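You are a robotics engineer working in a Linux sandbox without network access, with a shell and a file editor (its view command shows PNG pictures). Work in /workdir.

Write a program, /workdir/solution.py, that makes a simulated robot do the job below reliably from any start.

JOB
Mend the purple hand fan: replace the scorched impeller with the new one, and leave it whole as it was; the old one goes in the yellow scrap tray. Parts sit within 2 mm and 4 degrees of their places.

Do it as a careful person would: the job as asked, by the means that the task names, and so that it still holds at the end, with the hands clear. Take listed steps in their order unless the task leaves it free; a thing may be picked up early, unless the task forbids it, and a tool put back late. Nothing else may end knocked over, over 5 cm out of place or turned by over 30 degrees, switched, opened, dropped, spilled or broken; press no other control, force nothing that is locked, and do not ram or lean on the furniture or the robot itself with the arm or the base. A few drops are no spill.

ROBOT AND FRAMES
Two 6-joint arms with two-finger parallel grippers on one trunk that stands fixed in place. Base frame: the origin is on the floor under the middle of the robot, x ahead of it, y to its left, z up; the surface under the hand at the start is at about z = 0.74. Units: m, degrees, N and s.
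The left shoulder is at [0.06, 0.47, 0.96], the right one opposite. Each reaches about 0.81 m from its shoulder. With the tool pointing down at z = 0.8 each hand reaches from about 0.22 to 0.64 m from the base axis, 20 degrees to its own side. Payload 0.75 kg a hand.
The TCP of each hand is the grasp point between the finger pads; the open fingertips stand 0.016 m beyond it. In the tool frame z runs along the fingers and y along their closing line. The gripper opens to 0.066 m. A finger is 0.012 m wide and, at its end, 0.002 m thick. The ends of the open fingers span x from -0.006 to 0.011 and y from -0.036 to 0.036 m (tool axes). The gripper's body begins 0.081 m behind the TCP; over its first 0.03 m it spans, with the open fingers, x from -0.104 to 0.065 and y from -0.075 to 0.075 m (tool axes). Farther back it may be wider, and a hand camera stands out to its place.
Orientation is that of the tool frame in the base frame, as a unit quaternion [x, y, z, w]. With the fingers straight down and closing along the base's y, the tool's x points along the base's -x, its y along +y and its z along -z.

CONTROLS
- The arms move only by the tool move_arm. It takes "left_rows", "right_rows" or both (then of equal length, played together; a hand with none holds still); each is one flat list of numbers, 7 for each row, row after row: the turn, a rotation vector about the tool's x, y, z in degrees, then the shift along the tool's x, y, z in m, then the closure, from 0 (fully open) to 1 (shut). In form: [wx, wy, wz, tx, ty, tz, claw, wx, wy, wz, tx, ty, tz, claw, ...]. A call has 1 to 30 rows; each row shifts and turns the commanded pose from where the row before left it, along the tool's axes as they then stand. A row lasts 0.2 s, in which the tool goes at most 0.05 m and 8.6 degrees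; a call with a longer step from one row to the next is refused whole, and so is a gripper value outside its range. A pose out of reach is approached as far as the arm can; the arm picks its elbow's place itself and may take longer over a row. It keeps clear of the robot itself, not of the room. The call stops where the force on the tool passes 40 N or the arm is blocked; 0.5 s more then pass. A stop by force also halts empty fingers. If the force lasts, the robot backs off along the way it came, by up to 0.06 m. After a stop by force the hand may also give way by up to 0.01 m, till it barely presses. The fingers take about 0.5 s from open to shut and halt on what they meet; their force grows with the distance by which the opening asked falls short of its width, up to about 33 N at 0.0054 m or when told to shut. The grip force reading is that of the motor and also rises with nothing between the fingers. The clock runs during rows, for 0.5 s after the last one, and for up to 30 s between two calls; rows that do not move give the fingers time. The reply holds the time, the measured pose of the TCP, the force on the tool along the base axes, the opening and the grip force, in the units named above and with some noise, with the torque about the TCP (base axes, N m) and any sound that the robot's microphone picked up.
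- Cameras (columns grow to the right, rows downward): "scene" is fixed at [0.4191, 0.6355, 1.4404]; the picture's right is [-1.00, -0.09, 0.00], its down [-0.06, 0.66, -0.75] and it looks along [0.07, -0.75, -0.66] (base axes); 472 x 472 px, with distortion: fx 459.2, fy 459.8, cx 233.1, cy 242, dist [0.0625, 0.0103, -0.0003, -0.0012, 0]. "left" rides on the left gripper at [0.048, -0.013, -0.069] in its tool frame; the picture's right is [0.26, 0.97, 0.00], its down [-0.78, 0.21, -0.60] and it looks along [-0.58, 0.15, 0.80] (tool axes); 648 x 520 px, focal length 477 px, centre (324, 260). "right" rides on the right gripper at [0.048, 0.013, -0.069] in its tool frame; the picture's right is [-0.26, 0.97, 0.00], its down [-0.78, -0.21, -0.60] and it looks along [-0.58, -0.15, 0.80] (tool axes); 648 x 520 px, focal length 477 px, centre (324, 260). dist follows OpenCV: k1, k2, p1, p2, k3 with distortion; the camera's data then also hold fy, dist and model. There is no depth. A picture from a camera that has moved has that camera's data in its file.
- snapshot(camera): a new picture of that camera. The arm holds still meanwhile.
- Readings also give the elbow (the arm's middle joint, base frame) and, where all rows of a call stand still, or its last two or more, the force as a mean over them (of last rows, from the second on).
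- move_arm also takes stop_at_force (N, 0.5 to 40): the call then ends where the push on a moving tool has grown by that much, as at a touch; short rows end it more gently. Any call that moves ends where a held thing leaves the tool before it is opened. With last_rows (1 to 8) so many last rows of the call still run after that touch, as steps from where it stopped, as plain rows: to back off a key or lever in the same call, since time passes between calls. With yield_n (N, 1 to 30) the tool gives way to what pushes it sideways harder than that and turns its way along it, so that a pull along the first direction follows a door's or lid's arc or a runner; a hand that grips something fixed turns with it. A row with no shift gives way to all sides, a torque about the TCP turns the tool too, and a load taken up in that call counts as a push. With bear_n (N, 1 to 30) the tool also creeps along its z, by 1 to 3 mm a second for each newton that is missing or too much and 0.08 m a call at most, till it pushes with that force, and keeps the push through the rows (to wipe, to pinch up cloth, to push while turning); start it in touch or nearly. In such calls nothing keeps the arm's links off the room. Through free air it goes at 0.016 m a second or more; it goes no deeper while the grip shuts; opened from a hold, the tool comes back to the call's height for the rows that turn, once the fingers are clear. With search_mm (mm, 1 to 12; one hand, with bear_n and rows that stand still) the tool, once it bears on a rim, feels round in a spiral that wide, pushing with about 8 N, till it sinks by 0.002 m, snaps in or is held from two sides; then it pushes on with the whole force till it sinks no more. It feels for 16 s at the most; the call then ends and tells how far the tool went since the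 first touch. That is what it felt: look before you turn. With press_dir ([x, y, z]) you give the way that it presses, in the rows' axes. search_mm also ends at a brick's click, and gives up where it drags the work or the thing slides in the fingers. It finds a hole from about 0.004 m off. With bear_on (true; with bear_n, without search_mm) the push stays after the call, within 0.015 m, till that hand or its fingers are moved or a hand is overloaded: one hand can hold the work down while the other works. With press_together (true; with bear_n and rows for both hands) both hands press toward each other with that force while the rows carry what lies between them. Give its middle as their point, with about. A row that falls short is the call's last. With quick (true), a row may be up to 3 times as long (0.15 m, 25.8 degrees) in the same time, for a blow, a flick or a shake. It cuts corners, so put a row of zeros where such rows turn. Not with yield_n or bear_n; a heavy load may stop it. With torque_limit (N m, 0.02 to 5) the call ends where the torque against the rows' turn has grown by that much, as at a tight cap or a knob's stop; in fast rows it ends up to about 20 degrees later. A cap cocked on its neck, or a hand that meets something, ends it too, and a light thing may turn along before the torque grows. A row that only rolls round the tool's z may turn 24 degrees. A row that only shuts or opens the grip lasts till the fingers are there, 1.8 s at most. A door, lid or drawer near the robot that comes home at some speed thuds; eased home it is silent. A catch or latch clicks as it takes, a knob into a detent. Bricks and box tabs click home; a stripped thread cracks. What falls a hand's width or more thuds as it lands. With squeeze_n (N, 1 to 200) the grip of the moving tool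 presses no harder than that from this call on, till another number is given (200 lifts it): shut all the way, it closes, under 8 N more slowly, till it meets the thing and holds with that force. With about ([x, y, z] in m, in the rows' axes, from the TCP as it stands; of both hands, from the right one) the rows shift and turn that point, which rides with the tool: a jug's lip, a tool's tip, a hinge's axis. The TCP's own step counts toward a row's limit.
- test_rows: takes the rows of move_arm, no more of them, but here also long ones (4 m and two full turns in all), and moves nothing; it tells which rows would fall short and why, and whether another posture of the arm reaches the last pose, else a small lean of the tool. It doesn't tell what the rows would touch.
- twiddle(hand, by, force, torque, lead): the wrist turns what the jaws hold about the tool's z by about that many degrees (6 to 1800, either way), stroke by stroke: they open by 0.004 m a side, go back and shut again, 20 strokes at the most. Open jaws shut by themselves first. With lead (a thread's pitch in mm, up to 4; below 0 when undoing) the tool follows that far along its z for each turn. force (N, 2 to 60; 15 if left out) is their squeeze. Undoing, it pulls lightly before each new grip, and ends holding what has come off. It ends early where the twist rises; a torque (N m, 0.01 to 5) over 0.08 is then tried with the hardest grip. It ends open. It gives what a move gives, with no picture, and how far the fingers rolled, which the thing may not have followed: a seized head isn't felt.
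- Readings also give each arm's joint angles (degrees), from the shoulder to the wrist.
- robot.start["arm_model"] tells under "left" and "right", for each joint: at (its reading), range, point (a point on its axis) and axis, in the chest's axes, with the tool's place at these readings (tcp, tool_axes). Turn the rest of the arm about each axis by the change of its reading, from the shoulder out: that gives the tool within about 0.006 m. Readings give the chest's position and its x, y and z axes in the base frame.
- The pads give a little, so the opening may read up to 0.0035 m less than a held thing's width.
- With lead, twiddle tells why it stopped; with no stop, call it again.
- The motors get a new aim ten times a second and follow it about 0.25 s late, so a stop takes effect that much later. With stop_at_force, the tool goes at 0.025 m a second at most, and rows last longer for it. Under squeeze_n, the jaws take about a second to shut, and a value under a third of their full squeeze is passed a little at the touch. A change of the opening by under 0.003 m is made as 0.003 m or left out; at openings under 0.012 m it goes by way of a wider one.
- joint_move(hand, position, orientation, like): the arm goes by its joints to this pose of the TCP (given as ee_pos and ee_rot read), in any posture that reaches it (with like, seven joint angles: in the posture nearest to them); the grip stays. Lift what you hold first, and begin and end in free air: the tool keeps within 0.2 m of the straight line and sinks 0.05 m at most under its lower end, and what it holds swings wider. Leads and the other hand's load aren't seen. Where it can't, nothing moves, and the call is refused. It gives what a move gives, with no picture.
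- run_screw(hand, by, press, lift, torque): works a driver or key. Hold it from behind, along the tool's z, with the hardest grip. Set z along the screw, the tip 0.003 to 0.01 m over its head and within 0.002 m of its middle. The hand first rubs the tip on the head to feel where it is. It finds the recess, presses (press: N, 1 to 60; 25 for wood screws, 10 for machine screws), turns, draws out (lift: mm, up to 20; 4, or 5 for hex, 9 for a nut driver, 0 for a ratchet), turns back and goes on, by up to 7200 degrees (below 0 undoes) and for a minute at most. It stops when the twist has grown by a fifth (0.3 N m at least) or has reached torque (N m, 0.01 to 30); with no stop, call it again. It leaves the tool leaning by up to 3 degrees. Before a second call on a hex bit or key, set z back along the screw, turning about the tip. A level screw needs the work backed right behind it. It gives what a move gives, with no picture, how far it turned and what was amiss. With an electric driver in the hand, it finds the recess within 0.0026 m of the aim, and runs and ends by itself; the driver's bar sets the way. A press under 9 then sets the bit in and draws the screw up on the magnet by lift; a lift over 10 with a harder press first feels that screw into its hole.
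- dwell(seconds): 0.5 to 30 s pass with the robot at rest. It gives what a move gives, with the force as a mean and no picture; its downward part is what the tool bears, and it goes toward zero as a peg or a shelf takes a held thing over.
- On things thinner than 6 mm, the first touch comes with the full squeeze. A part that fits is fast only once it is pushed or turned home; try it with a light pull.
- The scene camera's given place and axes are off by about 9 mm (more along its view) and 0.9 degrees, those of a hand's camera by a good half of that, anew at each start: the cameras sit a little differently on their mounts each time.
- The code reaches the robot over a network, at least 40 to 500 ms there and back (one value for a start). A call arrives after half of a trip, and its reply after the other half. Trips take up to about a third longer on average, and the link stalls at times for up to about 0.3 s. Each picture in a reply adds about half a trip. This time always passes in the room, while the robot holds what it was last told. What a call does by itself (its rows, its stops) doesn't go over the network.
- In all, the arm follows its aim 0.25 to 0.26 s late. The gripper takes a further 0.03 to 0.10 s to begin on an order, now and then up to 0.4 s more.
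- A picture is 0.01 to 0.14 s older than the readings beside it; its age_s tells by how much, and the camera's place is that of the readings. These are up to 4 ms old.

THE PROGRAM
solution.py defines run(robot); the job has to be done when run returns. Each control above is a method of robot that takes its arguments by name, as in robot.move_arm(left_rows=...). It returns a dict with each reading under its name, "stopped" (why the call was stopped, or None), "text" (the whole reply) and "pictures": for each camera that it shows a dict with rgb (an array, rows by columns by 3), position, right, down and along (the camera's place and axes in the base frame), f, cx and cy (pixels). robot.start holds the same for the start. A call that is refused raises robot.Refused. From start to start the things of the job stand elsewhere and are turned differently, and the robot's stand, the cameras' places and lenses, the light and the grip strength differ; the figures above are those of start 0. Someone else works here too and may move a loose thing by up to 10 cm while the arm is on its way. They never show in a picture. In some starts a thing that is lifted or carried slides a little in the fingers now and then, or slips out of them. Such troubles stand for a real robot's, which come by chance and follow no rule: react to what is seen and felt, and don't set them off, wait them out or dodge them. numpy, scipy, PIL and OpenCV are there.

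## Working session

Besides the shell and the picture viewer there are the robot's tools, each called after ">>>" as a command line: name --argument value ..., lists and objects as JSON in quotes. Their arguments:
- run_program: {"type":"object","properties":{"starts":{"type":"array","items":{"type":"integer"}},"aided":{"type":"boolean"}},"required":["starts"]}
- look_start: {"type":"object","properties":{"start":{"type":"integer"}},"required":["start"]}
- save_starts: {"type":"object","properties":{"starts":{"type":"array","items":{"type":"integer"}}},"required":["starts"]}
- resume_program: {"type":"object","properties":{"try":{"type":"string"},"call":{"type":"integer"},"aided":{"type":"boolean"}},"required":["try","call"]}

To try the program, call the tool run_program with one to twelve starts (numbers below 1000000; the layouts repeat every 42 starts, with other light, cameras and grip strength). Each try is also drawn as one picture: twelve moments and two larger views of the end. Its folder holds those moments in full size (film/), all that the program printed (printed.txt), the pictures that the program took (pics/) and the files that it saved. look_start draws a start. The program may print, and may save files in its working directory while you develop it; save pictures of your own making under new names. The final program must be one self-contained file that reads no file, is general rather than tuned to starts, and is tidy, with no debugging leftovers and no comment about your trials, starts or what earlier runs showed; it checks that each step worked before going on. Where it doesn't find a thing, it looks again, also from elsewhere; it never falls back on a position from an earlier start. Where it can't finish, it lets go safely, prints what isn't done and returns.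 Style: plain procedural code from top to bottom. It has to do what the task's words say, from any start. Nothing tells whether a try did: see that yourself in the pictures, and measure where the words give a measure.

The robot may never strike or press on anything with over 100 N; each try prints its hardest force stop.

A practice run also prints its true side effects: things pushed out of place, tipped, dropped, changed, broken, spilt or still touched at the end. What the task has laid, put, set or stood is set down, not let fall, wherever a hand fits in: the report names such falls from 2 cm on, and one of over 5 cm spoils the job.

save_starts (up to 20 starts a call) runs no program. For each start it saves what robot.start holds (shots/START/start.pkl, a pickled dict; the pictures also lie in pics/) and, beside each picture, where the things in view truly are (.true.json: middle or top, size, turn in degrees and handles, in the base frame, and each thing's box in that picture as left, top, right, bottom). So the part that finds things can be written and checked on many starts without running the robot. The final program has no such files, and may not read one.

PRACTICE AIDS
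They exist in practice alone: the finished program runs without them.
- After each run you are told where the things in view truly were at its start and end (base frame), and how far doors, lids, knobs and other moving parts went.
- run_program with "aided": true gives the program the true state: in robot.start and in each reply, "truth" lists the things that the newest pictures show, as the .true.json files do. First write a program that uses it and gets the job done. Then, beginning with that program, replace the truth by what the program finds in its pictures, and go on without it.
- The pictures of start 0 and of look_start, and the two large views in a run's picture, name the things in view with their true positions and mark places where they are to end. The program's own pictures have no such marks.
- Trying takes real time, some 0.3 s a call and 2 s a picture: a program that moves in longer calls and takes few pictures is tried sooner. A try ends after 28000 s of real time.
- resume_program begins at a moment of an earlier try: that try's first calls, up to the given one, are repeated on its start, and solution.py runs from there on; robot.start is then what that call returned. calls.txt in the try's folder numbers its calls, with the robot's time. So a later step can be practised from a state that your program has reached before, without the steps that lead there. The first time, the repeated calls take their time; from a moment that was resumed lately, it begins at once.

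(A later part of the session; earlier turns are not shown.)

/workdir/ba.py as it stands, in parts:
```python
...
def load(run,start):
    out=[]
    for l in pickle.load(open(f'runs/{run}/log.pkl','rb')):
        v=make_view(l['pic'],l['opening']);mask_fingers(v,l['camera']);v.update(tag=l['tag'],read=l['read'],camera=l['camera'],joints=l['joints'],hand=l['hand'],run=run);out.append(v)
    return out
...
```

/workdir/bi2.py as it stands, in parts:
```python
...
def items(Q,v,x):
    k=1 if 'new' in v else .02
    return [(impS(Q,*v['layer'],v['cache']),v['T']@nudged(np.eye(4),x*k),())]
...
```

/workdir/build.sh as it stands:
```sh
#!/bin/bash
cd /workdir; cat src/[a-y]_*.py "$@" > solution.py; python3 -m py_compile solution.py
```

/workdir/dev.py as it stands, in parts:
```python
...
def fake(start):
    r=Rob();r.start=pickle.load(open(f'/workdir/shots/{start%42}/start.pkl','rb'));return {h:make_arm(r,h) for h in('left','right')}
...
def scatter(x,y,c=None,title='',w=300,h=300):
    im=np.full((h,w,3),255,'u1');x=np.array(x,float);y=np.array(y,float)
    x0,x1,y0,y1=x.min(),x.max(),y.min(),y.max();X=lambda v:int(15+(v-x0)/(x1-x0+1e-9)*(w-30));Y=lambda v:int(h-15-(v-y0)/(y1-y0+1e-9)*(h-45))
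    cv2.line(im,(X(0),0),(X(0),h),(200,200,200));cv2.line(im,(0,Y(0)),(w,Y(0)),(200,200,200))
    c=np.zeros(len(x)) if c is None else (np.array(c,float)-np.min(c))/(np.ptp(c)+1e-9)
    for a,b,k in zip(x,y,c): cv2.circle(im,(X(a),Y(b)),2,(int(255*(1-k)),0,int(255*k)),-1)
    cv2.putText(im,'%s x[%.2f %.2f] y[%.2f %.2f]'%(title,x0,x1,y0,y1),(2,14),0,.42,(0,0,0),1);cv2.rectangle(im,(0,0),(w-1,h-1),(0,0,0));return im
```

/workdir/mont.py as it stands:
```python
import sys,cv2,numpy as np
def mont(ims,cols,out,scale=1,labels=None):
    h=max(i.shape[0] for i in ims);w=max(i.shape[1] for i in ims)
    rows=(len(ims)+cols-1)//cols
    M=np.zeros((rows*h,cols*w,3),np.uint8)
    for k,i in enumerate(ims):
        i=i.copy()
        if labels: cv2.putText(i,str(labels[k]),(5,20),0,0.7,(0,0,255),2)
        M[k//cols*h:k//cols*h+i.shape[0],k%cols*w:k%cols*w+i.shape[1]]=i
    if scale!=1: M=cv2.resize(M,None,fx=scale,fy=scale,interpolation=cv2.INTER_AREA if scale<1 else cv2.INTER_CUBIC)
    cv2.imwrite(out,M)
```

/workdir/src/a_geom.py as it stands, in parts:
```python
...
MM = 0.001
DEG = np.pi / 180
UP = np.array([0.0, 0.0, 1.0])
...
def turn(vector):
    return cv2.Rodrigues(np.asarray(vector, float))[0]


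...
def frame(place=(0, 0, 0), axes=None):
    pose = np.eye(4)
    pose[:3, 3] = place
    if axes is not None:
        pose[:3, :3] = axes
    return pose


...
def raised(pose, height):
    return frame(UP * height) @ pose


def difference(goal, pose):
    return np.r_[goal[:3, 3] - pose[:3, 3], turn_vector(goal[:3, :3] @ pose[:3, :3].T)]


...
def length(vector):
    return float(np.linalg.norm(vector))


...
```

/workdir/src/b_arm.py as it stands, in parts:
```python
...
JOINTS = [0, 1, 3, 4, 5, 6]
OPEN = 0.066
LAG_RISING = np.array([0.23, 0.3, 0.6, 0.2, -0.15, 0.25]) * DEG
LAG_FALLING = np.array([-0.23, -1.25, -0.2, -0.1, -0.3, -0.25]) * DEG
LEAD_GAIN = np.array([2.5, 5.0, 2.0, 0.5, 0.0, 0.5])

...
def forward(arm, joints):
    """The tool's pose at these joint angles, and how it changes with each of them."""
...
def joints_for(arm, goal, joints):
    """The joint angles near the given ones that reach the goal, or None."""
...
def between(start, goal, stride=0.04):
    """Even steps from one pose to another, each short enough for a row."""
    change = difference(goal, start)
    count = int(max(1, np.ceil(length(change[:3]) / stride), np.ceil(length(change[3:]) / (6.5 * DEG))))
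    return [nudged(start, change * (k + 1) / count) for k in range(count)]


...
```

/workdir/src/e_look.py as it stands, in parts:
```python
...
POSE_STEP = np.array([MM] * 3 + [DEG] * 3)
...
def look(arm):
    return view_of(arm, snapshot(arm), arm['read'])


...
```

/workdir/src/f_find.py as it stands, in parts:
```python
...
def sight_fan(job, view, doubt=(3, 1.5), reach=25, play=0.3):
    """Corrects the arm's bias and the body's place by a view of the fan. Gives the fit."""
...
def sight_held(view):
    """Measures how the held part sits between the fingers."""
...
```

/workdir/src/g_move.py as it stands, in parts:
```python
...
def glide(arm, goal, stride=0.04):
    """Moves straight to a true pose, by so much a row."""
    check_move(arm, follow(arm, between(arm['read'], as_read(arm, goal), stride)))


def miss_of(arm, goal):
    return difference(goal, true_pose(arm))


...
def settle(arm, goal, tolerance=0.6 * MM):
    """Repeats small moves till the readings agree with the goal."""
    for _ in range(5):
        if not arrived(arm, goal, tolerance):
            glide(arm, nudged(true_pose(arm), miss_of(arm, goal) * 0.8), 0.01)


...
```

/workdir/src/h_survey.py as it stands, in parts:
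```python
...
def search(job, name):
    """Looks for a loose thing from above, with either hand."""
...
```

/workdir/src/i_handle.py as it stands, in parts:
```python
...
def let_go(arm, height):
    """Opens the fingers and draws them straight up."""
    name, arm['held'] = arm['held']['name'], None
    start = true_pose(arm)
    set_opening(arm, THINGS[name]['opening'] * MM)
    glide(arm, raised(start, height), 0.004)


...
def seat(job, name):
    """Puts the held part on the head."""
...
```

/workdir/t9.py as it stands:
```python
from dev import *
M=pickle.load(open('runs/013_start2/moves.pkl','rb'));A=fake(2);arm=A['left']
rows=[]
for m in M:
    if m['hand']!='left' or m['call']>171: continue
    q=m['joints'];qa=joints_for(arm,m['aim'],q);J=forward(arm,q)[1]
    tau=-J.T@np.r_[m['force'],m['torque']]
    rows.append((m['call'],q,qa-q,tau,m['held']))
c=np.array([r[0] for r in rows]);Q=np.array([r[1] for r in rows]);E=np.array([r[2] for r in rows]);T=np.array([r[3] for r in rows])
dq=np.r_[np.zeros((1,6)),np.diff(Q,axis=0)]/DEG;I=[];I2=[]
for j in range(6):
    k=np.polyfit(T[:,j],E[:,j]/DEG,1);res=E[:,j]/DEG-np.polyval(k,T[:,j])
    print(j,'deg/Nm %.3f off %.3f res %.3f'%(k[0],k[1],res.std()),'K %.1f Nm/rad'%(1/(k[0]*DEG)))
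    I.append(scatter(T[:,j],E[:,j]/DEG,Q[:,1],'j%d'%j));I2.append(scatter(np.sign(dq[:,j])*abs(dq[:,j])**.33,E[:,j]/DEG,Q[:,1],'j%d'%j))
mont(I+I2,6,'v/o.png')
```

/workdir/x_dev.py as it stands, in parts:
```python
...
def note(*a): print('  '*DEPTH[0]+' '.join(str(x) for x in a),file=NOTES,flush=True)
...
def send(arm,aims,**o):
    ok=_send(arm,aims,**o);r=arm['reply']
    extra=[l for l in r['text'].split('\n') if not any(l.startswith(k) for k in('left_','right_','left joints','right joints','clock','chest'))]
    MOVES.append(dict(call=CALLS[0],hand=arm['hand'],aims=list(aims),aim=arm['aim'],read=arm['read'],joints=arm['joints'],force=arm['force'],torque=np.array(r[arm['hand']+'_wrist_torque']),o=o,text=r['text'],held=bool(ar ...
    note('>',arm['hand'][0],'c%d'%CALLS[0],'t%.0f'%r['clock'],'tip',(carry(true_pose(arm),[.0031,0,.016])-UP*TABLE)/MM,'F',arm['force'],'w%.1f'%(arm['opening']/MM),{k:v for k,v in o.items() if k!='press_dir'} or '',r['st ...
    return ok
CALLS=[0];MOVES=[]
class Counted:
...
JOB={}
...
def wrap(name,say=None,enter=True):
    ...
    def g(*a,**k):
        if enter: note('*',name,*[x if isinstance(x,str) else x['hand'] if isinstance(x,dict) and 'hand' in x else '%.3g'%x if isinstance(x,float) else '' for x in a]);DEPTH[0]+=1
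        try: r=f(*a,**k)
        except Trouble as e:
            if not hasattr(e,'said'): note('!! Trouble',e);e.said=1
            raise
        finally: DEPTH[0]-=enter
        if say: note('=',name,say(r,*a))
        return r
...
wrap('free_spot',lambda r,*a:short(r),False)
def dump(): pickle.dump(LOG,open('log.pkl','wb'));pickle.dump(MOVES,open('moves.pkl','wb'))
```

View /workdir/v/o.png

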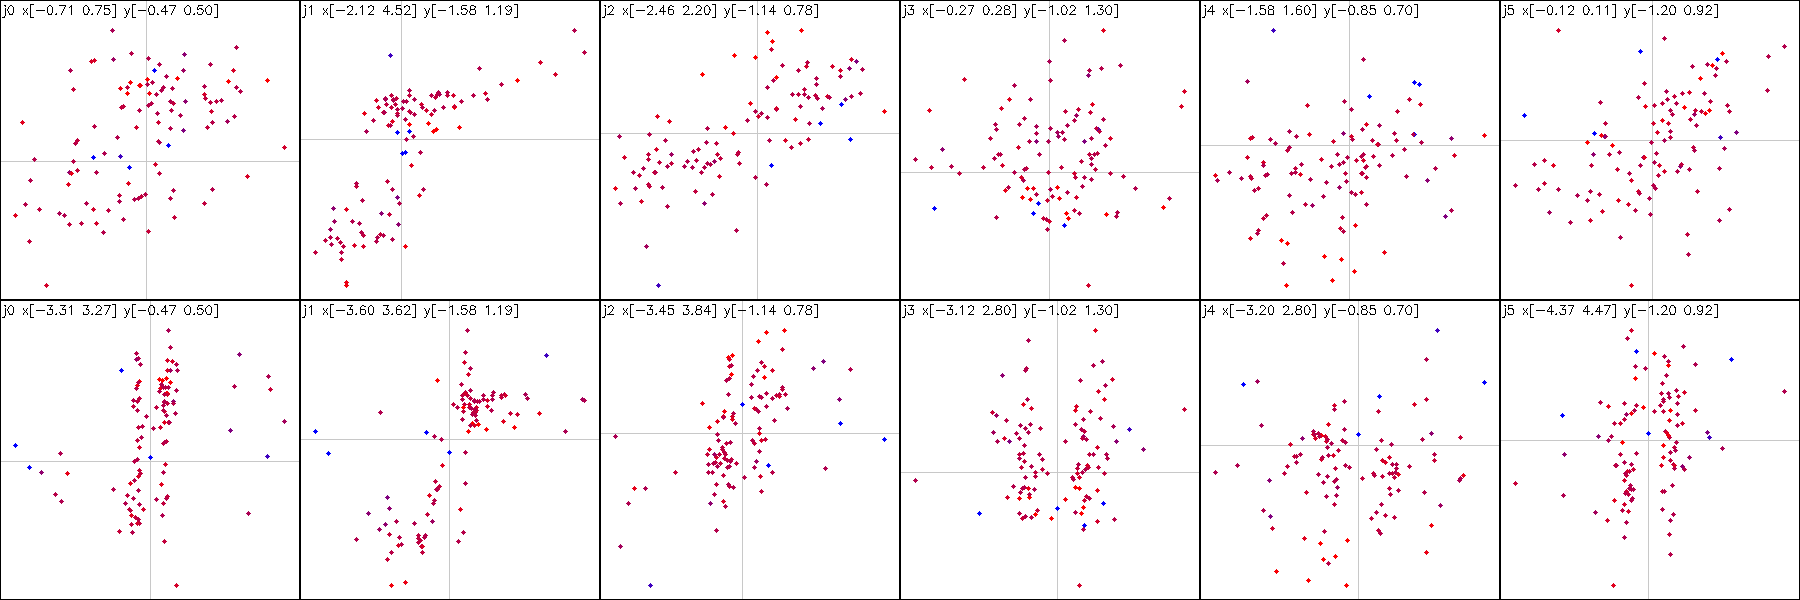

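```bash
cd /workdir && cat >> t9.py <<'EOF'
np.set_printoptions(precision=2,suppress=True,linewidth=200,formatter={'float':lambda v:'%5.2f'%v})
QA=Q+E
for i in range(len(c)):
    if 143<=c[i]<=171 or c[i]<20: print(c[i],'daim',((QA[i]-QA[i-1])/DEG).clip(-9,9),'dq',dq[i].clip(-9,9),'E',E[i]/DEG,'T',T[i])
print(M[60]['text'])
EOF
python3 t9.py | tail -n +7
```

```text
1 daim [-9.00 -9.00  9.00  4.92  9.00  9.00] dq [ 0.00  0.00  0.00  0.00  0.00  0.00] E [ 0.01 -0.14  0.22 -0.32  0.07  0.06] T [-0.29  0.12  1.45 -0.23  0.76 -0.05]
7 daim [ 9.00  9.00 -9.00  4.80  6.14  8.06] dq [ 9.00  9.00 -9.00  4.08  5.50  8.09] E [ 0.02  0.91 -1.14  0.40  0.70  0.03] T [-0.14 -0.27 -1.71  0.10 -0.89  0.06]
9 daim [ 9.00  9.00 -9.00  1.58  9.00  9.00] dq [ 9.00  9.00 -9.00  0.96  9.00  9.00] E [-0.20  0.08 -0.02  1.02 -0.22 -0.07] T [-0.47 -0.84 -2.37  0.00 -1.55  0.06]
11 daim [-9.00 -9.00  9.00 -6.47 -9.00 -9.00] dq [-9.00 -9.00  9.00 -5.08 -9.00 -9.00] E [ 0.06  0.08 -0.05 -0.37  0.37  0.21] T [ 0.12  0.21  1.61 -0.03  0.83 -0.11]
12 daim [ 9.00  9.00 -9.00 -2.03 -9.00 -6.19] dq [ 9.00  9.00 -9.00 -2.77 -9.00 -5.38] E [ 0.15  0.43 -0.85  0.37  0.39 -0.60] T [ 0.44 -0.38 -1.92  0.02 -1.20 -0.09]
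14 daim [-9.00 -6.58  8.51  6.78 -2.35 -9.00] dq [-9.00 -5.23  7.17  6.93 -2.00 -9.00] E [-0.04 -0.92  0.49  0.22  0.04 -0.11] T [-0.41 -0.06  1.59 -0.22  1.21 -0.05]
16 daim [ 7.55 -4.34  9.00 -1.09 -8.17  7.53] dq [ 7.39 -4.63  9.00 -1.15 -7.69  7.36] E [ 0.12 -0.63  0.54  0.28 -0.44  0.06] T [ 0.20 -0.09  1.71  0.07  1.13  0.07]
18 daim [-9.00 -9.00  9.00  0.51  9.00  9.00] dq [-9.00 -9.00  9.00  1.07  9.00  9.00] E [-0.02 -0.16  0.07 -0.28  0.39  0.67] T [-0.09  0.03  1.08 -0.02  0.76  0.06]
143 daim [-0.00 -4.70 -1.00 -2.71  4.52  3.45] dq [-0.02 -4.55 -0.90 -2.94  4.86  3.60] E [-0.04 -1.30 -0.16  0.55 -0.09  0.25] T [-0.37 -1.47 -0.69  0.08  0.08  0.04]
144 daim [-9.00 -4.93  9.00 -9.00 -9.00  9.00] dq [-9.00 -6.53  9.00 -9.00 -9.00  9.00] E [-0.16  0.30 -0.26 -0.07 -0.12  0.41] T [-0.14 -0.42 -1.97 -0.05 -1.01  0.01]
145 daim [ 0.26  0.25  0.04 -0.00 -0.30  0.19] dq [ 0.03  0.21  0.03 -0.51 -0.11  0.68] E [ 0.07  0.34 -0.25  0.43 -0.31 -0.08] T [ 0.07  0.03 -1.13  0.04 -0.71  0.04]
147 daim [ 0.33  0.83 -0.17 -0.05 -0.58  0.04] dq [ 0.22  0.73 -0.02 -0.28 -0.71  0.57] E [ 0.18  0.44 -0.41  0.67 -0.18 -0.62] T [ 0.06 -0.19 -1.64 -0.04 -0.97 -0.00]
150 daim [ 0.09  0.50  0.09 -0.41 -0.44 -0.05] dq [-0.02  0.53 -0.06  0.23 -0.67 -0.17] E [ 0.30  0.41 -0.26  0.03  0.05 -0.50] T [ 0.03  0.14 -0.91 -0.05 -0.63 -0.06]
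151 daim [ 0.06 -0.06  0.23 -0.53  0.18  0.14] dq [ 0.07  0.01  0.02 -0.37 -0.03 -0.16] E [ 0.28  0.35 -0.05 -0.13  0.27 -0.20] T [ 0.09  0.52  0.20 -0.08 -0.06 -0.10]
152 daim [-0.01 -0.10  0.18 -0.10  0.20  0.33] dq [ 0.01  0.04  0.09 -0.55  0.58  0.50] E [ 0.27  0.21  0.03  0.32 -0.12 -0.38] T [ 0.51  0.11 -0.86  0.09 -0.57  0.00]
153 daim [-0.03 -0.29 -0.04  0.33 -0.25 -0.18] dq [ 0.09  0.07 -0.13 -0.31 -0.15  0.39] E [ 0.15 -0.15  0.12  0.96 -0.22 -0.95] T [ 0.36  0.48  0.17  0.11 -0.03  0.03]
154 daim [-0.28 -0.63  0.27  0.51 -0.13 -0.44] dq [-0.06 -0.08  0.13  1.33 -0.29 -1.18] E [-0.07 -0.70  0.27  0.13 -0.06 -0.21] T [-0.62 -0.04  0.88 -0.11  0.51 -0.01]
155 daim [-0.11 -0.27 -0.03 -0.72  0.10  0.67] dq [-0.02  0.05 -0.05 -0.18  0.06  0.12] E [-0.16 -1.01  0.29 -0.40 -0.02  0.34] T [-0.65 -0.98  0.81 -0.11  0.65  0.01]
157 daim [ 0.03 -0.30 -0.01 -0.57  0.02  0.80] dq [-0.03 -0.28  0.01 -0.85 -0.03  0.84] E [-0.11 -1.04  0.27 -0.12  0.02  0.31] T [ 0.15 -0.42  1.23  0.07  0.85  0.02]
158 daim [ 0.10  1.03 -0.04  0.30  0.03 -0.03] dq [ 0.03 -0.01  0.07  0.18 -0.17  0.38] E [-0.04  0.00  0.16  0.00  0.22 -0.10] T [-0.27  0.13 -0.03 -0.07  0.03 -0.03]
159 daim [ 0.01  0.48 -0.20  0.09  0.16 -0.47] dq [-0.04  0.21  0.09 -0.03  0.54 -0.20] E [ 0.01  0.27 -0.13  0.12 -0.16 -0.37] T [-0.60  0.34 -1.10 -0.27 -0.63 -0.12]
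160 daim [ 0.12  0.04 -0.21  0.13 -0.26 -0.16] dq [ 0.00  0.16 -0.33 -0.19  0.11 -0.12] E [ 0.13  0.15 -0.01  0.44 -0.54 -0.41] T [ 0.13 -0.26 -1.87 -0.11 -1.08 -0.08]
161 daim [ 0.12 -0.72  0.37  0.23 -0.34 -0.06] dq [ 0.03 -0.03  0.08  0.18 -0.94  0.10] E [ 0.21 -0.54  0.27  0.49  0.06 -0.57] T [ 0.01  0.56  1.62  0.11  0.76  0.07]
162 daim [ 0.03 -0.56  0.17  0.09  0.39 -0.14] dq [-0.04  0.01  0.02  0.27  0.59 -0.44] E [ 0.28 -1.11  0.42  0.31 -0.14 -0.27] T [ 0.14 -0.60  1.43  0.03  1.01 -0.02]
164 daim [ 0.03  0.53  0.32 -0.32 -0.44  0.43] dq [ 0.03 -0.04  0.65  0.05 -0.51 -0.09] E [ 0.28 -0.54  0.09 -0.06 -0.08  0.25] T [ 0.49 -0.22 -0.18  0.08 -0.02  0.02]
165 daim [ 0.01  1.20 -0.75 -0.34 -0.22  0.43] dq [ 0.03  0.34 -0.10 -0.21 -0.33  0.32] E [ 0.26  0.33 -0.55 -0.19  0.03  0.35] T [ 0.05 -0.08 -1.55 -0.03 -0.93 -0.01]
166 daim [-0.10  0.26 -0.28 -0.13 -0.18  0.15] dq [-0.04  0.33 -0.54  0.19  0.04 -0.34] E [ 0.19  0.26 -0.30 -0.52 -0.18  0.85] T [ 0.14 -0.09 -1.76 -0.00 -0.98  0.01]
167 daim [ 0.03  0.21  0.85 -0.34 -0.49  0.50] dq [ 0.03  0.04  0.25 -1.34 -0.75  1.58] E [ 0.20  0.43  0.30  0.48  0.07 -0.24] T [-0.04  2.11  1.77  0.05  0.53  0.03]
168 daim [-0.07  0.37  0.23  0.88 -0.03 -0.99] dq [-0.01  0.39  0.06  0.87  0.35 -0.65] E [ 0.13  0.41  0.47  0.49 -0.30 -0.59] T [-0.28  1.47  0.70 -0.05  0.07 -0.01]
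169 daim [-0.04  0.22  0.18  0.01 -0.66 -0.27] dq [ 0.03  0.03  0.12  0.06 -0.43 -0.41] E [ 0.07  0.60  0.53  0.44 -0.53 -0.44] T [-0.38  2.46  0.86 -0.06 -0.07 -0.01]
170 daim [-0.13  0.41 -0.05 -0.15 -0.49  0.28] dq [-0.06  0.07 -0.03  0.01 -0.30 -0.06] E [-0.00  0.94  0.51  0.29 -0.72 -0.11] T [-0.39  4.52  0.43 -0.04 -0.78  0.00]
clock: 110.3
left_ee_pos: [0.4057, 0.0962, 0.808]
left_ee_rot: [0.343, 0.929, -0.08, 0.114]
left_force: [-2.1, 2.0, 1.3]
left_mean force: [-1.72, 2.24, 1.24]
left_wrist_torque: [0.03, 0.0, -0.03]
left_width: 0.047
left_grasp_force: 11.9
left_joint angles: [46.3, 33.1, 0.0, 93.5, 4.2, 37.6, 2.7]
left_elbow: [0.208, 0.3161, 1.1789]
right_ee_pos: [0.4136, 0.024, 0.792]
right_ee_rot: [0.094, 0.885, 0.454, 0.05]
right_force: [-4.7, -5.4, 18.3]
right_mean force: [-3.98, -6.09, 18.75]
right_still pressing with: 18
right_wrist_torque: [0.18, 0.17, 0.04]
right_width: 0.0
right_grasp_force: 17.3
right_joint angles: [46.4, 45.8, 0.0, 90.7, 103.7, 25.7, -34.9]
right_elbow: [0.2372, -0.284, 1.126]
left joints allow a turn about the tool's z of: [170.0, -170.0]
chest position: [-0.0002, -0.0, 0.9598]
chest axes: [[1.0, 0.0, 0.0003], [0.0, 1.0, 0.0001], [-0.0003, -0.0001, 1.0]]
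```

```bash
cd /workdir && cat > t9.py <<'EOF'
from dev import *
import re
np.set_printoptions(precision=2,suppress=True,linewidth=200,formatter={'float':lambda v:'%5.2f'%v})
M=pickle.load(open('runs/013_start2/moves.pkl','rb'));A=fake(2);arm=A['left']
def field(t,k): 
    m=re.search(k+r': (\[.*?\])',t);return np.array(eval(m.group(1))) if m else None
last=None
for m in M:
    if m['hand']!='left' or not 143<=m['call']<=171: continue
    q=m['joints'];qa=joints_for(arm,m['aim'],q);qt=field(m['text'],'left_joint angles')[JOINTS]
    if last is not None: print(m['call'],len(m['aims']),'daim',(qa-last[0])/DEG,'dtext',qt-last[1],'ik-text',q/DEG-qt,'E',qa/DEG-qt)
    last=qa,qt
print(M[60]['read'])
EOF
python3 t9.py
```

```text
144 15 daim [-10.91 -4.93 11.16 -31.96 -20.05 93.66] dtext [-10.70 -6.60 11.30 -31.50 -20.10 93.70] ik-text [ 0.02  0.04 -0.11  0.07  0.06 -0.05] E [-0.13  0.34 -0.37  0.00 -0.06  0.36]
145 2 daim [ 0.26  0.25  0.04 -0.00 -0.30  0.19] dtext [ 0.00  0.30 -0.10 -0.30 -0.10  0.40] ik-text [ 0.05 -0.05  0.02 -0.14  0.05  0.23] E [ 0.13  0.29 -0.24  0.30 -0.26  0.15]
147 4 daim [ 0.33  0.83 -0.17 -0.05 -0.58  0.04] dtext [ 0.20  0.70  0.00 -0.40 -0.70  0.90] ik-text [ 0.07 -0.01  0.00 -0.01  0.04 -0.09] E [ 0.25  0.42 -0.41  0.65 -0.14 -0.71]
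150 3 daim [ 0.09  0.50  0.09 -0.41 -0.44 -0.05] dtext [ 0.10  0.50 -0.10  0.00 -0.60  0.00] ik-text [-0.05  0.01  0.04  0.22 -0.03 -0.26] E [ 0.25  0.43 -0.22  0.25  0.02 -0.76]
151 2 daim [ 0.06 -0.06  0.23 -0.53  0.18  0.14] dtext [ 0.00  0.00  0.00  0.00  0.00 -0.50] ik-text [ 0.02  0.02  0.06 -0.15 -0.06  0.08] E [ 0.30  0.37  0.00 -0.28  0.20 -0.13]
152 2 daim [-0.01 -0.10  0.18 -0.10  0.20  0.33] dtext [ 0.00  0.10  0.10 -0.70  0.60  0.50] ik-text [ 0.03 -0.04  0.05 -0.01 -0.08  0.08] E [ 0.30  0.17  0.08  0.31 -0.20 -0.30]
153 2 daim [-0.03 -0.29 -0.04  0.33 -0.25 -0.18] dtext [ 0.10  0.00  0.00 -0.10 -0.30  0.30] ik-text [ 0.02  0.03 -0.08 -0.21  0.07  0.17] E [ 0.17 -0.11  0.04  0.74 -0.15 -0.78]
154 2 daim [-0.28 -0.63  0.27  0.51 -0.13 -0.44] dtext [ 0.00  0.00  0.00  1.10 -0.20 -1.00] ik-text [-0.04 -0.04  0.04  0.02 -0.02 -0.01] E [-0.11 -0.74  0.31  0.15 -0.09 -0.21]
155 2 daim [-0.11 -0.27 -0.03 -0.72  0.10  0.67] dtext [-0.10  0.00  0.00 -0.10  0.00  0.00] ik-text [ 0.04  0.01 -0.01 -0.06  0.03  0.11] E [-0.12 -1.01  0.28 -0.46  0.01  0.45]
157 2 daim [ 0.03 -0.30 -0.01 -0.57  0.02  0.80] dtext [ 0.00 -0.30  0.00 -1.00 -0.10  1.00] ik-text [ 0.01  0.03  0.01  0.09  0.11 -0.05] E [-0.10 -1.01  0.27 -0.03  0.13  0.25]
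158 2 daim [ 0.10  1.03 -0.04  0.30  0.03 -0.03] dtext [ 0.00  0.00  0.10  0.30 -0.10  0.20] ik-text [ 0.04  0.02 -0.03 -0.03  0.04  0.12] E [-0.00  0.02  0.13 -0.03  0.26  0.03]
159 2 daim [ 0.01  0.48 -0.20  0.09  0.16 -0.47] dtext [ 0.00  0.30  0.00  0.00  0.60 -0.20] ik-text [ 0.00 -0.07  0.07 -0.07 -0.02  0.13] E [ 0.01  0.20 -0.07  0.06 -0.18 -0.25]
160 2 daim [ 0.12  0.04 -0.21  0.13 -0.26 -0.16] dtext [ 0.00  0.10 -0.10 -0.30 -0.10  0.00] ik-text [ 0.01 -0.01 -0.16  0.04  0.19  0.00] E [ 0.13  0.14 -0.18  0.49 -0.35 -0.41]
161 2 daim [ 0.12 -0.72  0.37  0.23 -0.34 -0.06] dtext [ 0.00  0.00  0.00  0.30 -0.80  0.00] ik-text [ 0.03 -0.04 -0.08 -0.08  0.05  0.10] E [ 0.25 -0.58  0.19  0.41  0.11 -0.47]
162 2 daim [ 0.03 -0.56  0.17  0.09  0.39 -0.14] dtext [ 0.00 -0.10  0.00  0.10  0.50 -0.20] ik-text [-0.00  0.07 -0.06  0.10  0.14 -0.14] E [ 0.27 -1.04  0.36  0.40  0.00 -0.41]
164 3 daim [ 0.03  0.53  0.32 -0.32 -0.44  0.43] dtext [ 0.00  0.00  0.60  0.00 -0.40  0.00] ik-text [ 0.02  0.03 -0.01  0.14  0.03 -0.22] E [ 0.31 -0.51  0.09  0.08 -0.04  0.02]
165 4 daim [ 0.01  1.20 -0.75 -0.34 -0.22  0.43] dtext [ 0.00  0.40 -0.10 -0.10 -0.30  0.00] ik-text [ 0.06 -0.03 -0.01  0.03 -0.00  0.10] E [ 0.31  0.30 -0.56 -0.16  0.03  0.45]
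166 3 daim [-0.10  0.26 -0.28 -0.13 -0.18  0.15] dtext [ 0.00  0.30 -0.50  0.00 -0.10  0.00] ik-text [ 0.02 -0.00 -0.05  0.22  0.14 -0.24] E [ 0.21  0.26 -0.34 -0.30 -0.04  0.61]
167 4 daim [ 0.03  0.21  0.85 -0.34 -0.49  0.50] dtext [ 0.00  0.10  0.20 -1.20 -0.60  1.40] ik-text [ 0.05 -0.06  0.01  0.08 -0.01 -0.06] E [ 0.24  0.37  0.31  0.56  0.06 -0.30]
168 6 daim [-0.07  0.37  0.23  0.88 -0.03 -0.99] dtext [ 0.00  0.30  0.10  0.90  0.20 -0.70] ik-text [ 0.04  0.03 -0.04  0.05  0.14 -0.01] E [ 0.17  0.44  0.43  0.54 -0.17 -0.59]
169 3 daim [-0.04  0.22  0.18  0.01 -0.66 -0.27] dtext [ 0.00  0.10  0.10  0.10 -0.30 -0.40] ik-text [ 0.07 -0.04 -0.02  0.01  0.00 -0.02] E [ 0.13  0.56  0.51  0.45 -0.52 -0.46]
170 5 daim [-0.13  0.41 -0.05 -0.15 -0.49  0.28] dtext [ 0.00  0.00  0.00 -0.10 -0.30  0.00] ik-text [ 0.00  0.03 -0.05  0.11  0.01 -0.08] E [-0.00  0.97  0.46  0.40 -0.71 -0.18]
[[-0.74  0.66  0.16  0.41]
 [ 0.62  0.75 -0.23  0.10]
 [-0.27 -0.07 -0.96  0.81]
 [ 0.00  0.00  0.00  1.00]]
```

```bash
cd /workdir && cat > t9.py <<'EOF'
from dev import *
import re
np.set_printoptions(precision=2,suppress=True,linewidth=200,formatter={'float':lambda v:'%5.2f'%v})
M=pickle.load(open('runs/013_start2/moves.pkl','rb'));A=fake(2);arm=A['left']
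def field(t,k): 
    m=re.search(k+r': (\[.*?\])',t);return np.array(eval(m.group(1))) if m else None
X=[];Y=[];C=[];D=[]
for m in M:
    if m['hand']!='left' or not 30<=m['call']<=171: continue
    q=m['joints'];qa=joints_for(arm,m['aim'],q);qt=field(m['text'],'left_joint angles')[JOINTS]*DEG
    q=(q+qt)/2;J=forward(arm,q)[1];P=-np.linalg.pinv(J[:3].T)
    X.append(np.c_[P*((qa-q)/DEG),P[:,:3]]);Y.append(m['force']);C.append(m['call']);D.append(difference(m['aim'],m['read'])/POSE_STEP)
X=np.array(X);Y=np.array(Y);k=np.linalg.lstsq(X.reshape(-1,9),Y.ravel(),rcond=None)[0];R=Y-X@k
print(k,R.std(0),Y.std(0))
for c,y,r,d in list(zip(C,Y,R,D))[-26:]: print(c,y,r,d)
EOF
python3 t9.py
```

```text
[ 0.61  1.91  2.75  0.29  3.02 -840.81 -0.09  0.22 -0.14] [ 1.28  1.22  1.70] [ 2.67  2.76  3.07]
139 [-2.50  2.20 -1.60] [-2.33  3.02  0.75] [ 2.36 -2.49  6.95 -0.96 -0.11  0.55]
140 [ 0.40 -1.70  0.40] [-0.33  0.47  3.06] [ 0.26 -1.59  5.45 -0.64  0.14  0.20]
141 [ 2.40 -3.00 -3.80] [ 1.19  0.32  1.53] [ 1.24 -2.99 10.70 -0.92 -0.10  0.51]
143 [-0.50 -0.70 -3.20] [-0.72  0.46  1.36] [ 1.53 -4.31 12.88 -1.49 -0.33  0.59]
144 [-4.30  4.30  0.60] [-1.08  1.20 -2.04] [ 2.03 -0.04 -1.03 -0.14  0.00  0.49]
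145 [-2.50  3.00  1.20] [ 0.87 -0.65 -1.79] [ 0.10 -2.35 -1.30 -0.38  0.10  0.10]
147 [-3.40  3.90  1.20] [ 0.43 -0.28 -2.23] [-0.70 -3.50 -1.49 -0.30  0.15 -0.36]
150 [-2.30  2.40  1.40] [ 0.03 -0.15 -1.32] [-1.68 -2.18 -2.35  0.28  0.03 -0.74]
151 [-0.20  0.20  1.30] [ 0.29 -0.44 -0.40] [-2.54 -0.46 -3.12  0.55  0.24 -0.54]
152 [-1.40  3.00  1.20] [-0.30  1.61 -0.57] [-2.45 -1.70 -1.95  0.03  0.19 -0.43]
153 [ 0.30  0.80  1.10] [ 0.79  0.34  0.79] [-2.14 -2.20  0.80 -0.43  0.18 -0.45]
154 [ 1.20 -3.20 -0.90] [-0.76 -0.65  2.02] [ 0.40  0.14  4.81 -0.39 -0.30 -0.04]
155 [ 2.40 -4.50 -3.20] [-0.40 -1.04  1.17] [ 2.06  0.94  7.47 -0.44 -0.65  0.23]
157 [ 3.70 -3.50 -2.40] [ 0.57  0.22  2.18] [ 1.34  0.30  7.72 -0.58 -0.49  0.32]
158 [-0.80  0.00  0.20] [-1.65  1.27  0.32] [-0.85  1.60 -1.16  0.32  0.22 -0.03]
159 [-4.20  2.50  1.80] [-1.98  0.39 -0.43] [ 0.23 -0.76 -1.48  0.01 -0.03 -0.29]
160 [-3.90  4.40  1.30] [-1.08  1.35 -1.15] [-0.58 -2.43 -0.64 -0.44 -0.08 -0.27]
161 [ 3.20 -3.30  0.00] [ 0.96 -0.93  2.52] [-2.51 -1.30  3.15 -0.24  0.01 -0.44]
162 [ 4.30 -4.30 -3.10] [ 0.70 -0.62  1.61] [-2.01 -2.32  7.66 -0.71 -0.43 -0.35]
164 [ 0.60  0.90 -0.50] [-0.44  1.71  1.30] [-1.13 -2.37  4.36 -0.43 -0.32 -0.09]
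165 [-3.40  3.80  1.50] [ 0.08 -0.25 -1.32] [ 0.37 -3.31  0.01 -0.14 -0.15 -0.04]
166 [-3.80  4.60  1.50] [-0.93  1.23 -1.10] [ 0.63 -2.03 -0.46 -0.13 -0.23  0.26]
167 [ 1.30 -1.40  3.80] [ 0.97 -1.15  1.98] [-4.13  0.87 -5.58  0.43  0.75 -0.11]
168 [-0.80  0.00  3.20] [-0.64 -0.14  0.79] [-3.74  1.07 -5.75  0.33  0.54 -0.38]
169 [-1.90  0.90  5.70] [-0.69 -0.39  1.97] [-3.43  1.65 -7.44  0.33  0.57 -0.23]
170 [-5.70  5.00 11.60] [-2.74  1.87  5.59] [-2.93  2.31 -10.08  0.40  0.65  0.04]
```

```bash
cd /workdir && cat > t9.py <<'EOF'
from dev import *
import re
np.set_printoptions(precision=2,suppress=True,linewidth=200,formatter={'float':lambda v:'%5.2f'%v})
M=pickle.load(open('runs/013_start2/moves.pkl','rb'));A=fake(2);arm=A['left']
X=[];Y=[];C=[]
Rz=turn(UP*47*DEG)
for m in M:
    if m['hand']!='left' or not 30<=m['call']<=171 or length(m['read'][:2,3]-[.405,.096])>.015: continue
    d=difference(m['aim'],m['read'])/POSE_STEP
    X.append(np.r_[Rz@d[:3],Rz@d[3:],1]);Y.append(np.r_[Rz@m['force'],10*Rz@m['torque']]);C.append(m['call'])
X=np.array(X);Y=np.array(Y);k=np.linalg.lstsq(X,Y,rcond=None)[0];R=Y-X@k
print(k.T,R.std(0),Y.std(0))
for c,y,r,d in list(zip(C,Y,R,X))[-50:]: print(c,'F',y[:3],'res',r[:3],'e',d[:6])
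EOF
python3 t9.py
```

```text
[[-1.55 -0.16  1.30 -1.44  4.20  1.43 -0.51]
 [ 0.07 -0.26  0.07  0.04  0.63  0.57 -0.21]
 [-0.33  0.02 -0.68 -0.84 -3.50 -0.50  0.38]
 [-0.00 -0.05  0.03 -0.40  0.39  0.37 -0.05]
 [-0.09 -0.05 -0.03 -0.83  0.03 -0.07  0.08]
 [ 0.04  0.18 -0.04  0.27 -0.12 -1.23  0.11]] [ 1.28  0.48  1.04  0.31  0.69  0.31] [ 3.79  0.65  2.69  0.34  0.82  0.49]
47 F [-5.79 -0.20  1.30] res [ 0.16 -0.58 -0.54] e [ 1.85 -2.44 -1.81 -0.11 -0.25  0.20]
48 F [-6.10  0.35  0.90] res [-0.07  0.11 -1.05] e [ 1.76 -1.95 -1.91 -0.11 -0.25  0.20]
49 F [ 4.08  0.71 -2.80] res [ 0.80  0.13  0.68] e [ 3.14 -2.12  9.84 -0.08 -1.11  0.06]
50 F [-0.74  0.82 -2.90] res [-2.30  0.35  0.75] e [ 4.37 -1.85 11.19 -0.03 -1.45  0.04]
51 F [ 0.68  0.87 -3.70] res [-0.15  0.57 -0.08] e [ 4.62 -1.13 11.68  0.16 -1.64  0.18]
53 F [ 2.89  0.45 -2.50] res [ 0.74 -0.15  0.93] e [ 4.02 -1.86 10.22 -0.22 -1.28  0.27]
67 F [-6.71 -0.31  0.70] res [-0.88 -0.31 -0.21] e [ 2.29  0.17 -1.49 -0.03 -0.14  0.51]
69 F [ 0.74  1.09  1.80] res [ 2.15  0.71 -0.62] e [-2.25 -2.99 -5.62  0.18  0.68 -0.13]
71 F [ 1.19  0.25  1.90] res [ 2.06 -0.18 -0.76] e [-2.39 -2.85 -5.77 -0.01  0.67  0.11]
73 F [-3.44  1.15  1.50] res [ 0.34  0.94  0.66] e [ 1.31 -0.95 -1.23  0.02 -0.08  0.38]
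75 F [ 1.98 -0.07 -2.20] res [ 2.41 -0.02 -0.01] e [ 3.92  0.49  7.80 -0.28 -1.13  0.32]
77 F [ 1.32 -1.23  1.50] res [ 1.47 -0.59 -1.24] e [-2.94  1.64 -5.57 -0.04  0.66  0.33]
78 F [-4.18  0.21  1.70] res [ 1.12  0.40  0.54] e [ 1.70  0.09 -1.89 -0.12  0.00  0.10]
79 F [-6.23  0.21  1.30] res [ 0.74  0.28 -0.63] e [ 2.14 -1.45 -1.96 -0.20 -0.19 -0.23]
80 F [-6.32  0.70  1.30] res [ 0.42  0.73 -1.06] e [ 1.88 -1.84 -1.74 -0.20 -0.34 -0.15]
81 F [-2.89 -0.17  1.30] res [ 1.62 -0.30 -0.57] e [ 0.89 -1.87 -1.94 -0.07 -0.13  0.01]
82 F [ 0.00 -0.14 -3.90] res [ 0.63 -0.43 -0.96] e [ 4.91 -1.60 10.88  0.00 -1.64  0.02]
83 F [ 1.95  0.78 -3.80] res [-1.20  0.21 -0.30] e [ 3.37 -2.42 10.34 -0.14 -1.18 -0.10]
84 F [ 1.19  0.25 -2.80] res [-1.92 -0.46  2.11] e [ 4.44 -2.26 11.43 -0.10 -1.10 -0.15]
98 F [ 7.05  0.81 -1.90] res [ 1.83  0.31 -0.33] e [ 0.48 -2.14  7.32 -0.07 -0.96  0.41]
100 F [ 0.63  0.23  1.40] res [-0.02 -0.24 -1.28] e [-2.68 -2.52 -5.62 -0.32  0.71  0.32]
102 F [ 1.35 -0.02  2.00] res [ 1.82  0.53 -1.13] e [-2.89 -0.01 -5.55 -0.24  0.66 -0.27]
103 F [-6.27 -0.86  1.10] res [-0.52 -0.09  0.05] e [ 1.93  2.09 -0.79  0.03 -0.23  0.08]
104 F [-3.06 -1.38 -1.30] res [-1.06 -0.66  0.37] e [ 3.34  2.71  5.88  0.02 -0.89  0.19]
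105 F [-0.56 -0.30 -0.70] res [ 1.53  0.10  0.91] e [ 3.23  1.72  5.38  0.11 -0.84  0.31]
106 F [ 2.03  0.71 -4.80] res [ 1.35  1.06 -0.92] e [ 4.91  1.32 12.07  0.00 -1.59  0.03]
107 F [ 1.58 -0.79 -3.40] res [ 0.94 -0.32  0.01] e [ 4.56  1.57 11.39 -0.09 -1.53  0.00]
108 F [ 0.79 -0.33 -3.80] res [ 0.23  0.14  0.24] e [ 4.95  1.69 11.94  0.00 -1.51 -0.09]
144 F [-6.08 -0.21  0.60] res [-2.22  0.14 -0.24] e [ 1.41  1.46 -1.03 -0.10 -0.10  0.49]
145 F [-3.90  0.22  1.20] res [ 1.08  0.08 -0.41] e [ 1.79 -1.53 -1.30 -0.33 -0.21  0.10]
147 F [-5.17  0.17  1.20] res [ 0.61 -0.13 -0.32] e [ 2.08 -2.89 -1.49 -0.31 -0.12 -0.36]
150 F [-3.32 -0.05  1.40] res [ 0.85 -0.14  0.17] e [ 0.45 -2.72 -2.35  0.17  0.22 -0.74]
151 F [-0.28 -0.01  1.30] res [ 0.45 -0.11  0.25] e [-1.40 -2.17 -3.12  0.20  0.57 -0.54]
152 F [-3.15  1.02  1.20] res [-1.44  0.79 -0.39] e [-0.43 -2.95 -1.95 -0.12  0.15 -0.43]
153 F [-0.38  0.77  1.10] res [-0.33  0.51  0.12] e [ 0.15 -3.06  0.80 -0.43 -0.19 -0.45]
154 F [ 3.16 -1.30 -0.90] res [-0.20 -1.00  0.28] e [ 0.17  0.39  4.81 -0.04 -0.49 -0.04]
155 F [ 4.93 -1.31 -3.20] res [ 0.32 -0.76 -0.71] e [ 0.71  2.15  7.47  0.17 -0.76  0.23]
157 F [ 5.08  0.32 -2.40] res [-0.47  0.56  0.14] e [ 0.69  1.19  7.72 -0.03 -0.76  0.32]
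158 F [-0.55 -0.59  0.20] res [-2.66 -0.27 -0.19] e [-1.75  0.48 -1.16  0.06  0.38 -0.03]
159 F [-4.69 -1.37  1.80] res [-0.71 -1.02  0.49] e [ 0.71 -0.35 -1.48  0.02 -0.01 -0.29]
160 F [-5.88  0.15  1.30] res [-1.10  0.16 -0.67] e [ 1.38 -2.08 -0.64 -0.24 -0.38 -0.27]
161 F [ 4.60  0.09  0.00] res [ 0.49 -0.21  0.61] e [-0.76 -2.72  3.15 -0.17 -0.17 -0.44]
162 F [ 6.08  0.21 -3.10] res [ 0.30 -0.21 -1.24] e [ 0.32 -3.05  7.66 -0.17 -0.81 -0.35]
164 F [-0.25  1.05 -0.50] res [-2.02  0.65  0.50] e [ 0.96 -2.44  4.36 -0.06 -0.53 -0.09]
165 F [-5.10  0.10  1.50] res [ 0.17 -0.24  1.32] e [ 2.67 -1.99  0.01  0.02 -0.21 -0.04]
166 F [-5.96  0.36  1.50] res [-1.21  0.23  0.75] e [ 1.91 -0.93 -0.46  0.08 -0.25  0.26]
167 F [ 1.91 -0.00  3.80] res [ 0.23 -0.24  1.15] e [-3.45 -2.42 -5.58 -0.25  0.83 -0.11]
168 F [-0.55 -0.59  3.20] res [-0.33 -0.42 -0.36] e [-3.33 -2.01 -5.75 -0.17  0.61 -0.38]
169 F [-1.95 -0.78  5.70] res [-0.10 -0.41  1.03] e [-3.54 -1.38 -7.44 -0.19  0.63 -0.23]
170 F [-7.54 -0.76 11.60] res [-3.23 -0.21  5.59] e [-3.69 -0.56 -10.08 -0.20  0.74  0.04]
```

```bash
cd /workdir && cat > t9.py <<'EOF'
from dev import *
import re
np.set_printoptions(precision=2,suppress=True,linewidth=200,formatter={'float':lambda v:'%5.2f'%v})
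M=pickle.load(open('runs/013_start2/moves.pkl','rb'));A=fake(2);arm=A['left']
def field(t,k): 
    m=re.search(k+r': (\[.*?\])',t);return np.array(eval(m.group(1))) if m else None
E=[];Q=[];C=[];QA=[]
for m in M:
    if m['hand']!='left' or not 30<=m['call']<=168: continue
    q=m['joints'];qa=joints_for(arm,m['aim'],q);qt=field(m['text'],'left_joint angles')[JOINTS]*DEG
    q=(q+2*qt)/3;E.append((qa-q)/DEG);Q.append(q/DEG);C.append(m['call']);QA.append(qa/DEG)
E=np.array(E);Q=np.array(Q);dq=np.r_[np.zeros((1,6)),np.diff(Q,axis=0)];da=np.r_[np.zeros((1,6)),np.diff(QA,axis=0)]
print(np.corrcoef(E.T))
sq=lambda v:np.sign(v)*abs(v)**.33
I=[scatter(sq(dq[:,j]),E[:,j],C,'E%d/dq'%j) for j in range(6)]
I+=[scatter(E[:,a],E[:,b],C,'E%d/E%d'%(b,a)) for a,b in((0,3),(2,1),(2,4),(3,5),(1,4),(0,5))]
I+=[scatter(C,E[:,j],sq(dq[:,j]).clip(-.6,.6),'E%d/t'%j) for j in range(6)]
mont(I,6,'v/o.png')
EOF
python3 t9.py
```

```text
[[ 1.00  0.01  0.09  0.16 -0.28  0.15]
 [ 0.01  1.00  0.12  0.16 -0.13 -0.27]
 [ 0.09  0.12  1.00 -0.04 -0.39 -0.10]
 [ 0.16  0.16 -0.04  1.00  0.06 -0.73]
 [-0.28 -0.13 -0.39  0.06  1.00 -0.09]
 [ 0.15 -0.27 -0.10 -0.73 -0.09  1.00]]
```

View /workdir/v/o.png

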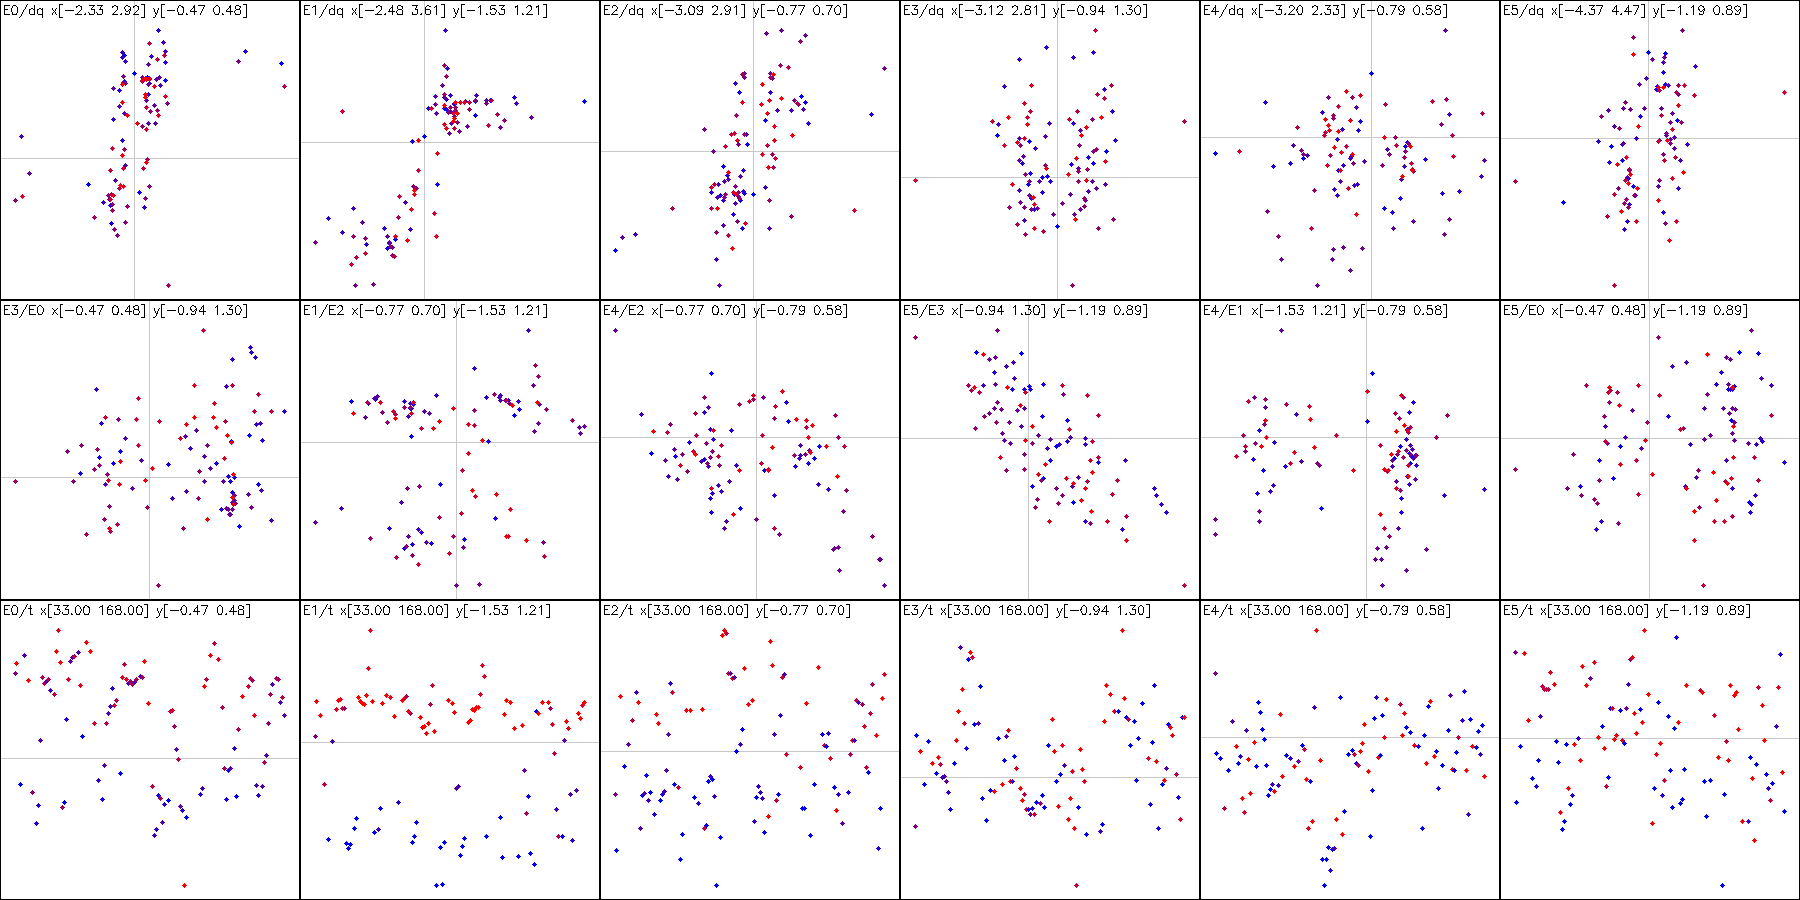

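```bash
cd /workdir && python3 - <<'EOF'
p='src/b_arm.py';s=open(p).read()
s=s.replace("LEAD_GAIN =","STIFFNESS = np.array([43.0, 265.0, 227.0, 20.0, 37.0, 10.0])\nLEAD_GAIN =")
s=s.replace("LAG_RISING = np.array([0.23, 0.3, 0.6, 0.2, -0.15, 0.25]) * DEG\nLAG_FALLING = np.array([-0.23, -1.25, -0.2, -0.1, -0.3, -0.25]) * DEG","LAG_RISING = np.array([0.25, 0.35, 0.42, 0.1, -0.1, 0.1]) * DEG\nLAG_FALLING = np.array([-0.2, -1.15, -0.28, 0.0, -0.15, -0.1]) * DEG")
open(p,'w').write(s)
p='x_dev.py';s=open(p).read()
s=s.replace("'left joints','right joints','clock','chest'","'left joints','right joints','clock','chest','stops so far'")
s=s.replace("        if enter: note(","        if enter: STATES[CALLS[0]]=pickle.dumps({k:({q:w for q,w in v.items() if q not in('robot','reply')} if k in('left','right') else v) for k,v in JOB.items()})\n        if enter: note(")
s=s.replace("CALLS=[0];","CALLS=[0];STATES={};").replace("def dump(): ","def dump(): pickle.dump(STATES,open('states.pkl','wb'));")
s+='''
def restore(robot,blob,call):
    import base64,zlib
    JOB.update(pickle.loads(zlib.decompress(base64.b64decode(blob))));CALLS[0]=call
    for h in('left','right'): JOB[h].update(robot=robot,reply=robot.start)
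    return JOB
'''
open(p,'w').write(s)
EOF
cat > blob.py <<'EOF'
import sys,pickle,base64,zlib,glob
d=glob.glob('/workdir/runs/%s*'%sys.argv[1])[0]
b=pickle.load(open(d+'/states.pkl','rb'))[int(sys.argv[2])] if len(sys.argv)<4 else open(d+'/'+sys.argv[3],'rb').read()
open('/workdir/x_blob.py','w').write('BLOB=%r;CALL=%s\n'%(base64.b64encode(zlib.compress(b)).decode(),sys.argv[2]))
EOF
cat > x5.py <<'EOF'
def push(arm,force):
    joints=joints_for(arm,arm['aim'],arm['joints'])
    joints=joints-force*forward(arm,arm['joints'])[1][2]/STIFFNESS
    return send(arm,between(arm['aim'],forward(arm,joints)[0],.003)+[forward(arm,joints)[0]]*2)
def run(robot):
  robot=Counted(robot);job=restore(robot,BLOB,CALL);L=job['left']
  try:
    goal=seat(job,'new impeller')
    for off in([1.5,0],[0,-2],[-2.5,0],[0,3],[3.5,0],[-3,-3],[0,0]):
        g=frame([off[0]*MM,off[1]*MM,0])@goal;note('OFF',off)
        glide(L,raised(goal,.022),.004);glide(L,raised(g,.010),.003);settle(L,raised(g,.010));note('at',-miss_of(L,goal)[:3]/MM)
        for h in(3,-1):
            glide(L,raised(g,h*MM),.0015);note('h',h,'at',-miss_of(L,goal)[:3]/MM)
        v=look(L);sight_held(v)
    for k in range(8):
        push(L,3);note('at',-miss_of(L,goal)/POSE_STEP,difference(L['aim'],L['read'])/POSE_STEP)
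        if 'snap' in L['reply']['text']:break
    v=look(L);sight_held(v)
    push(L,-3*k-3);let_go(L,.035);job['fitted'].append('new impeller');sight_fan(job,look(L),play=2)
  finally: dump()
EOF
python3 blob.py 013 142 job_new.pkl && ./build.sh x_dev.py x_blob.py x5.py
```

```text
(no output)
```

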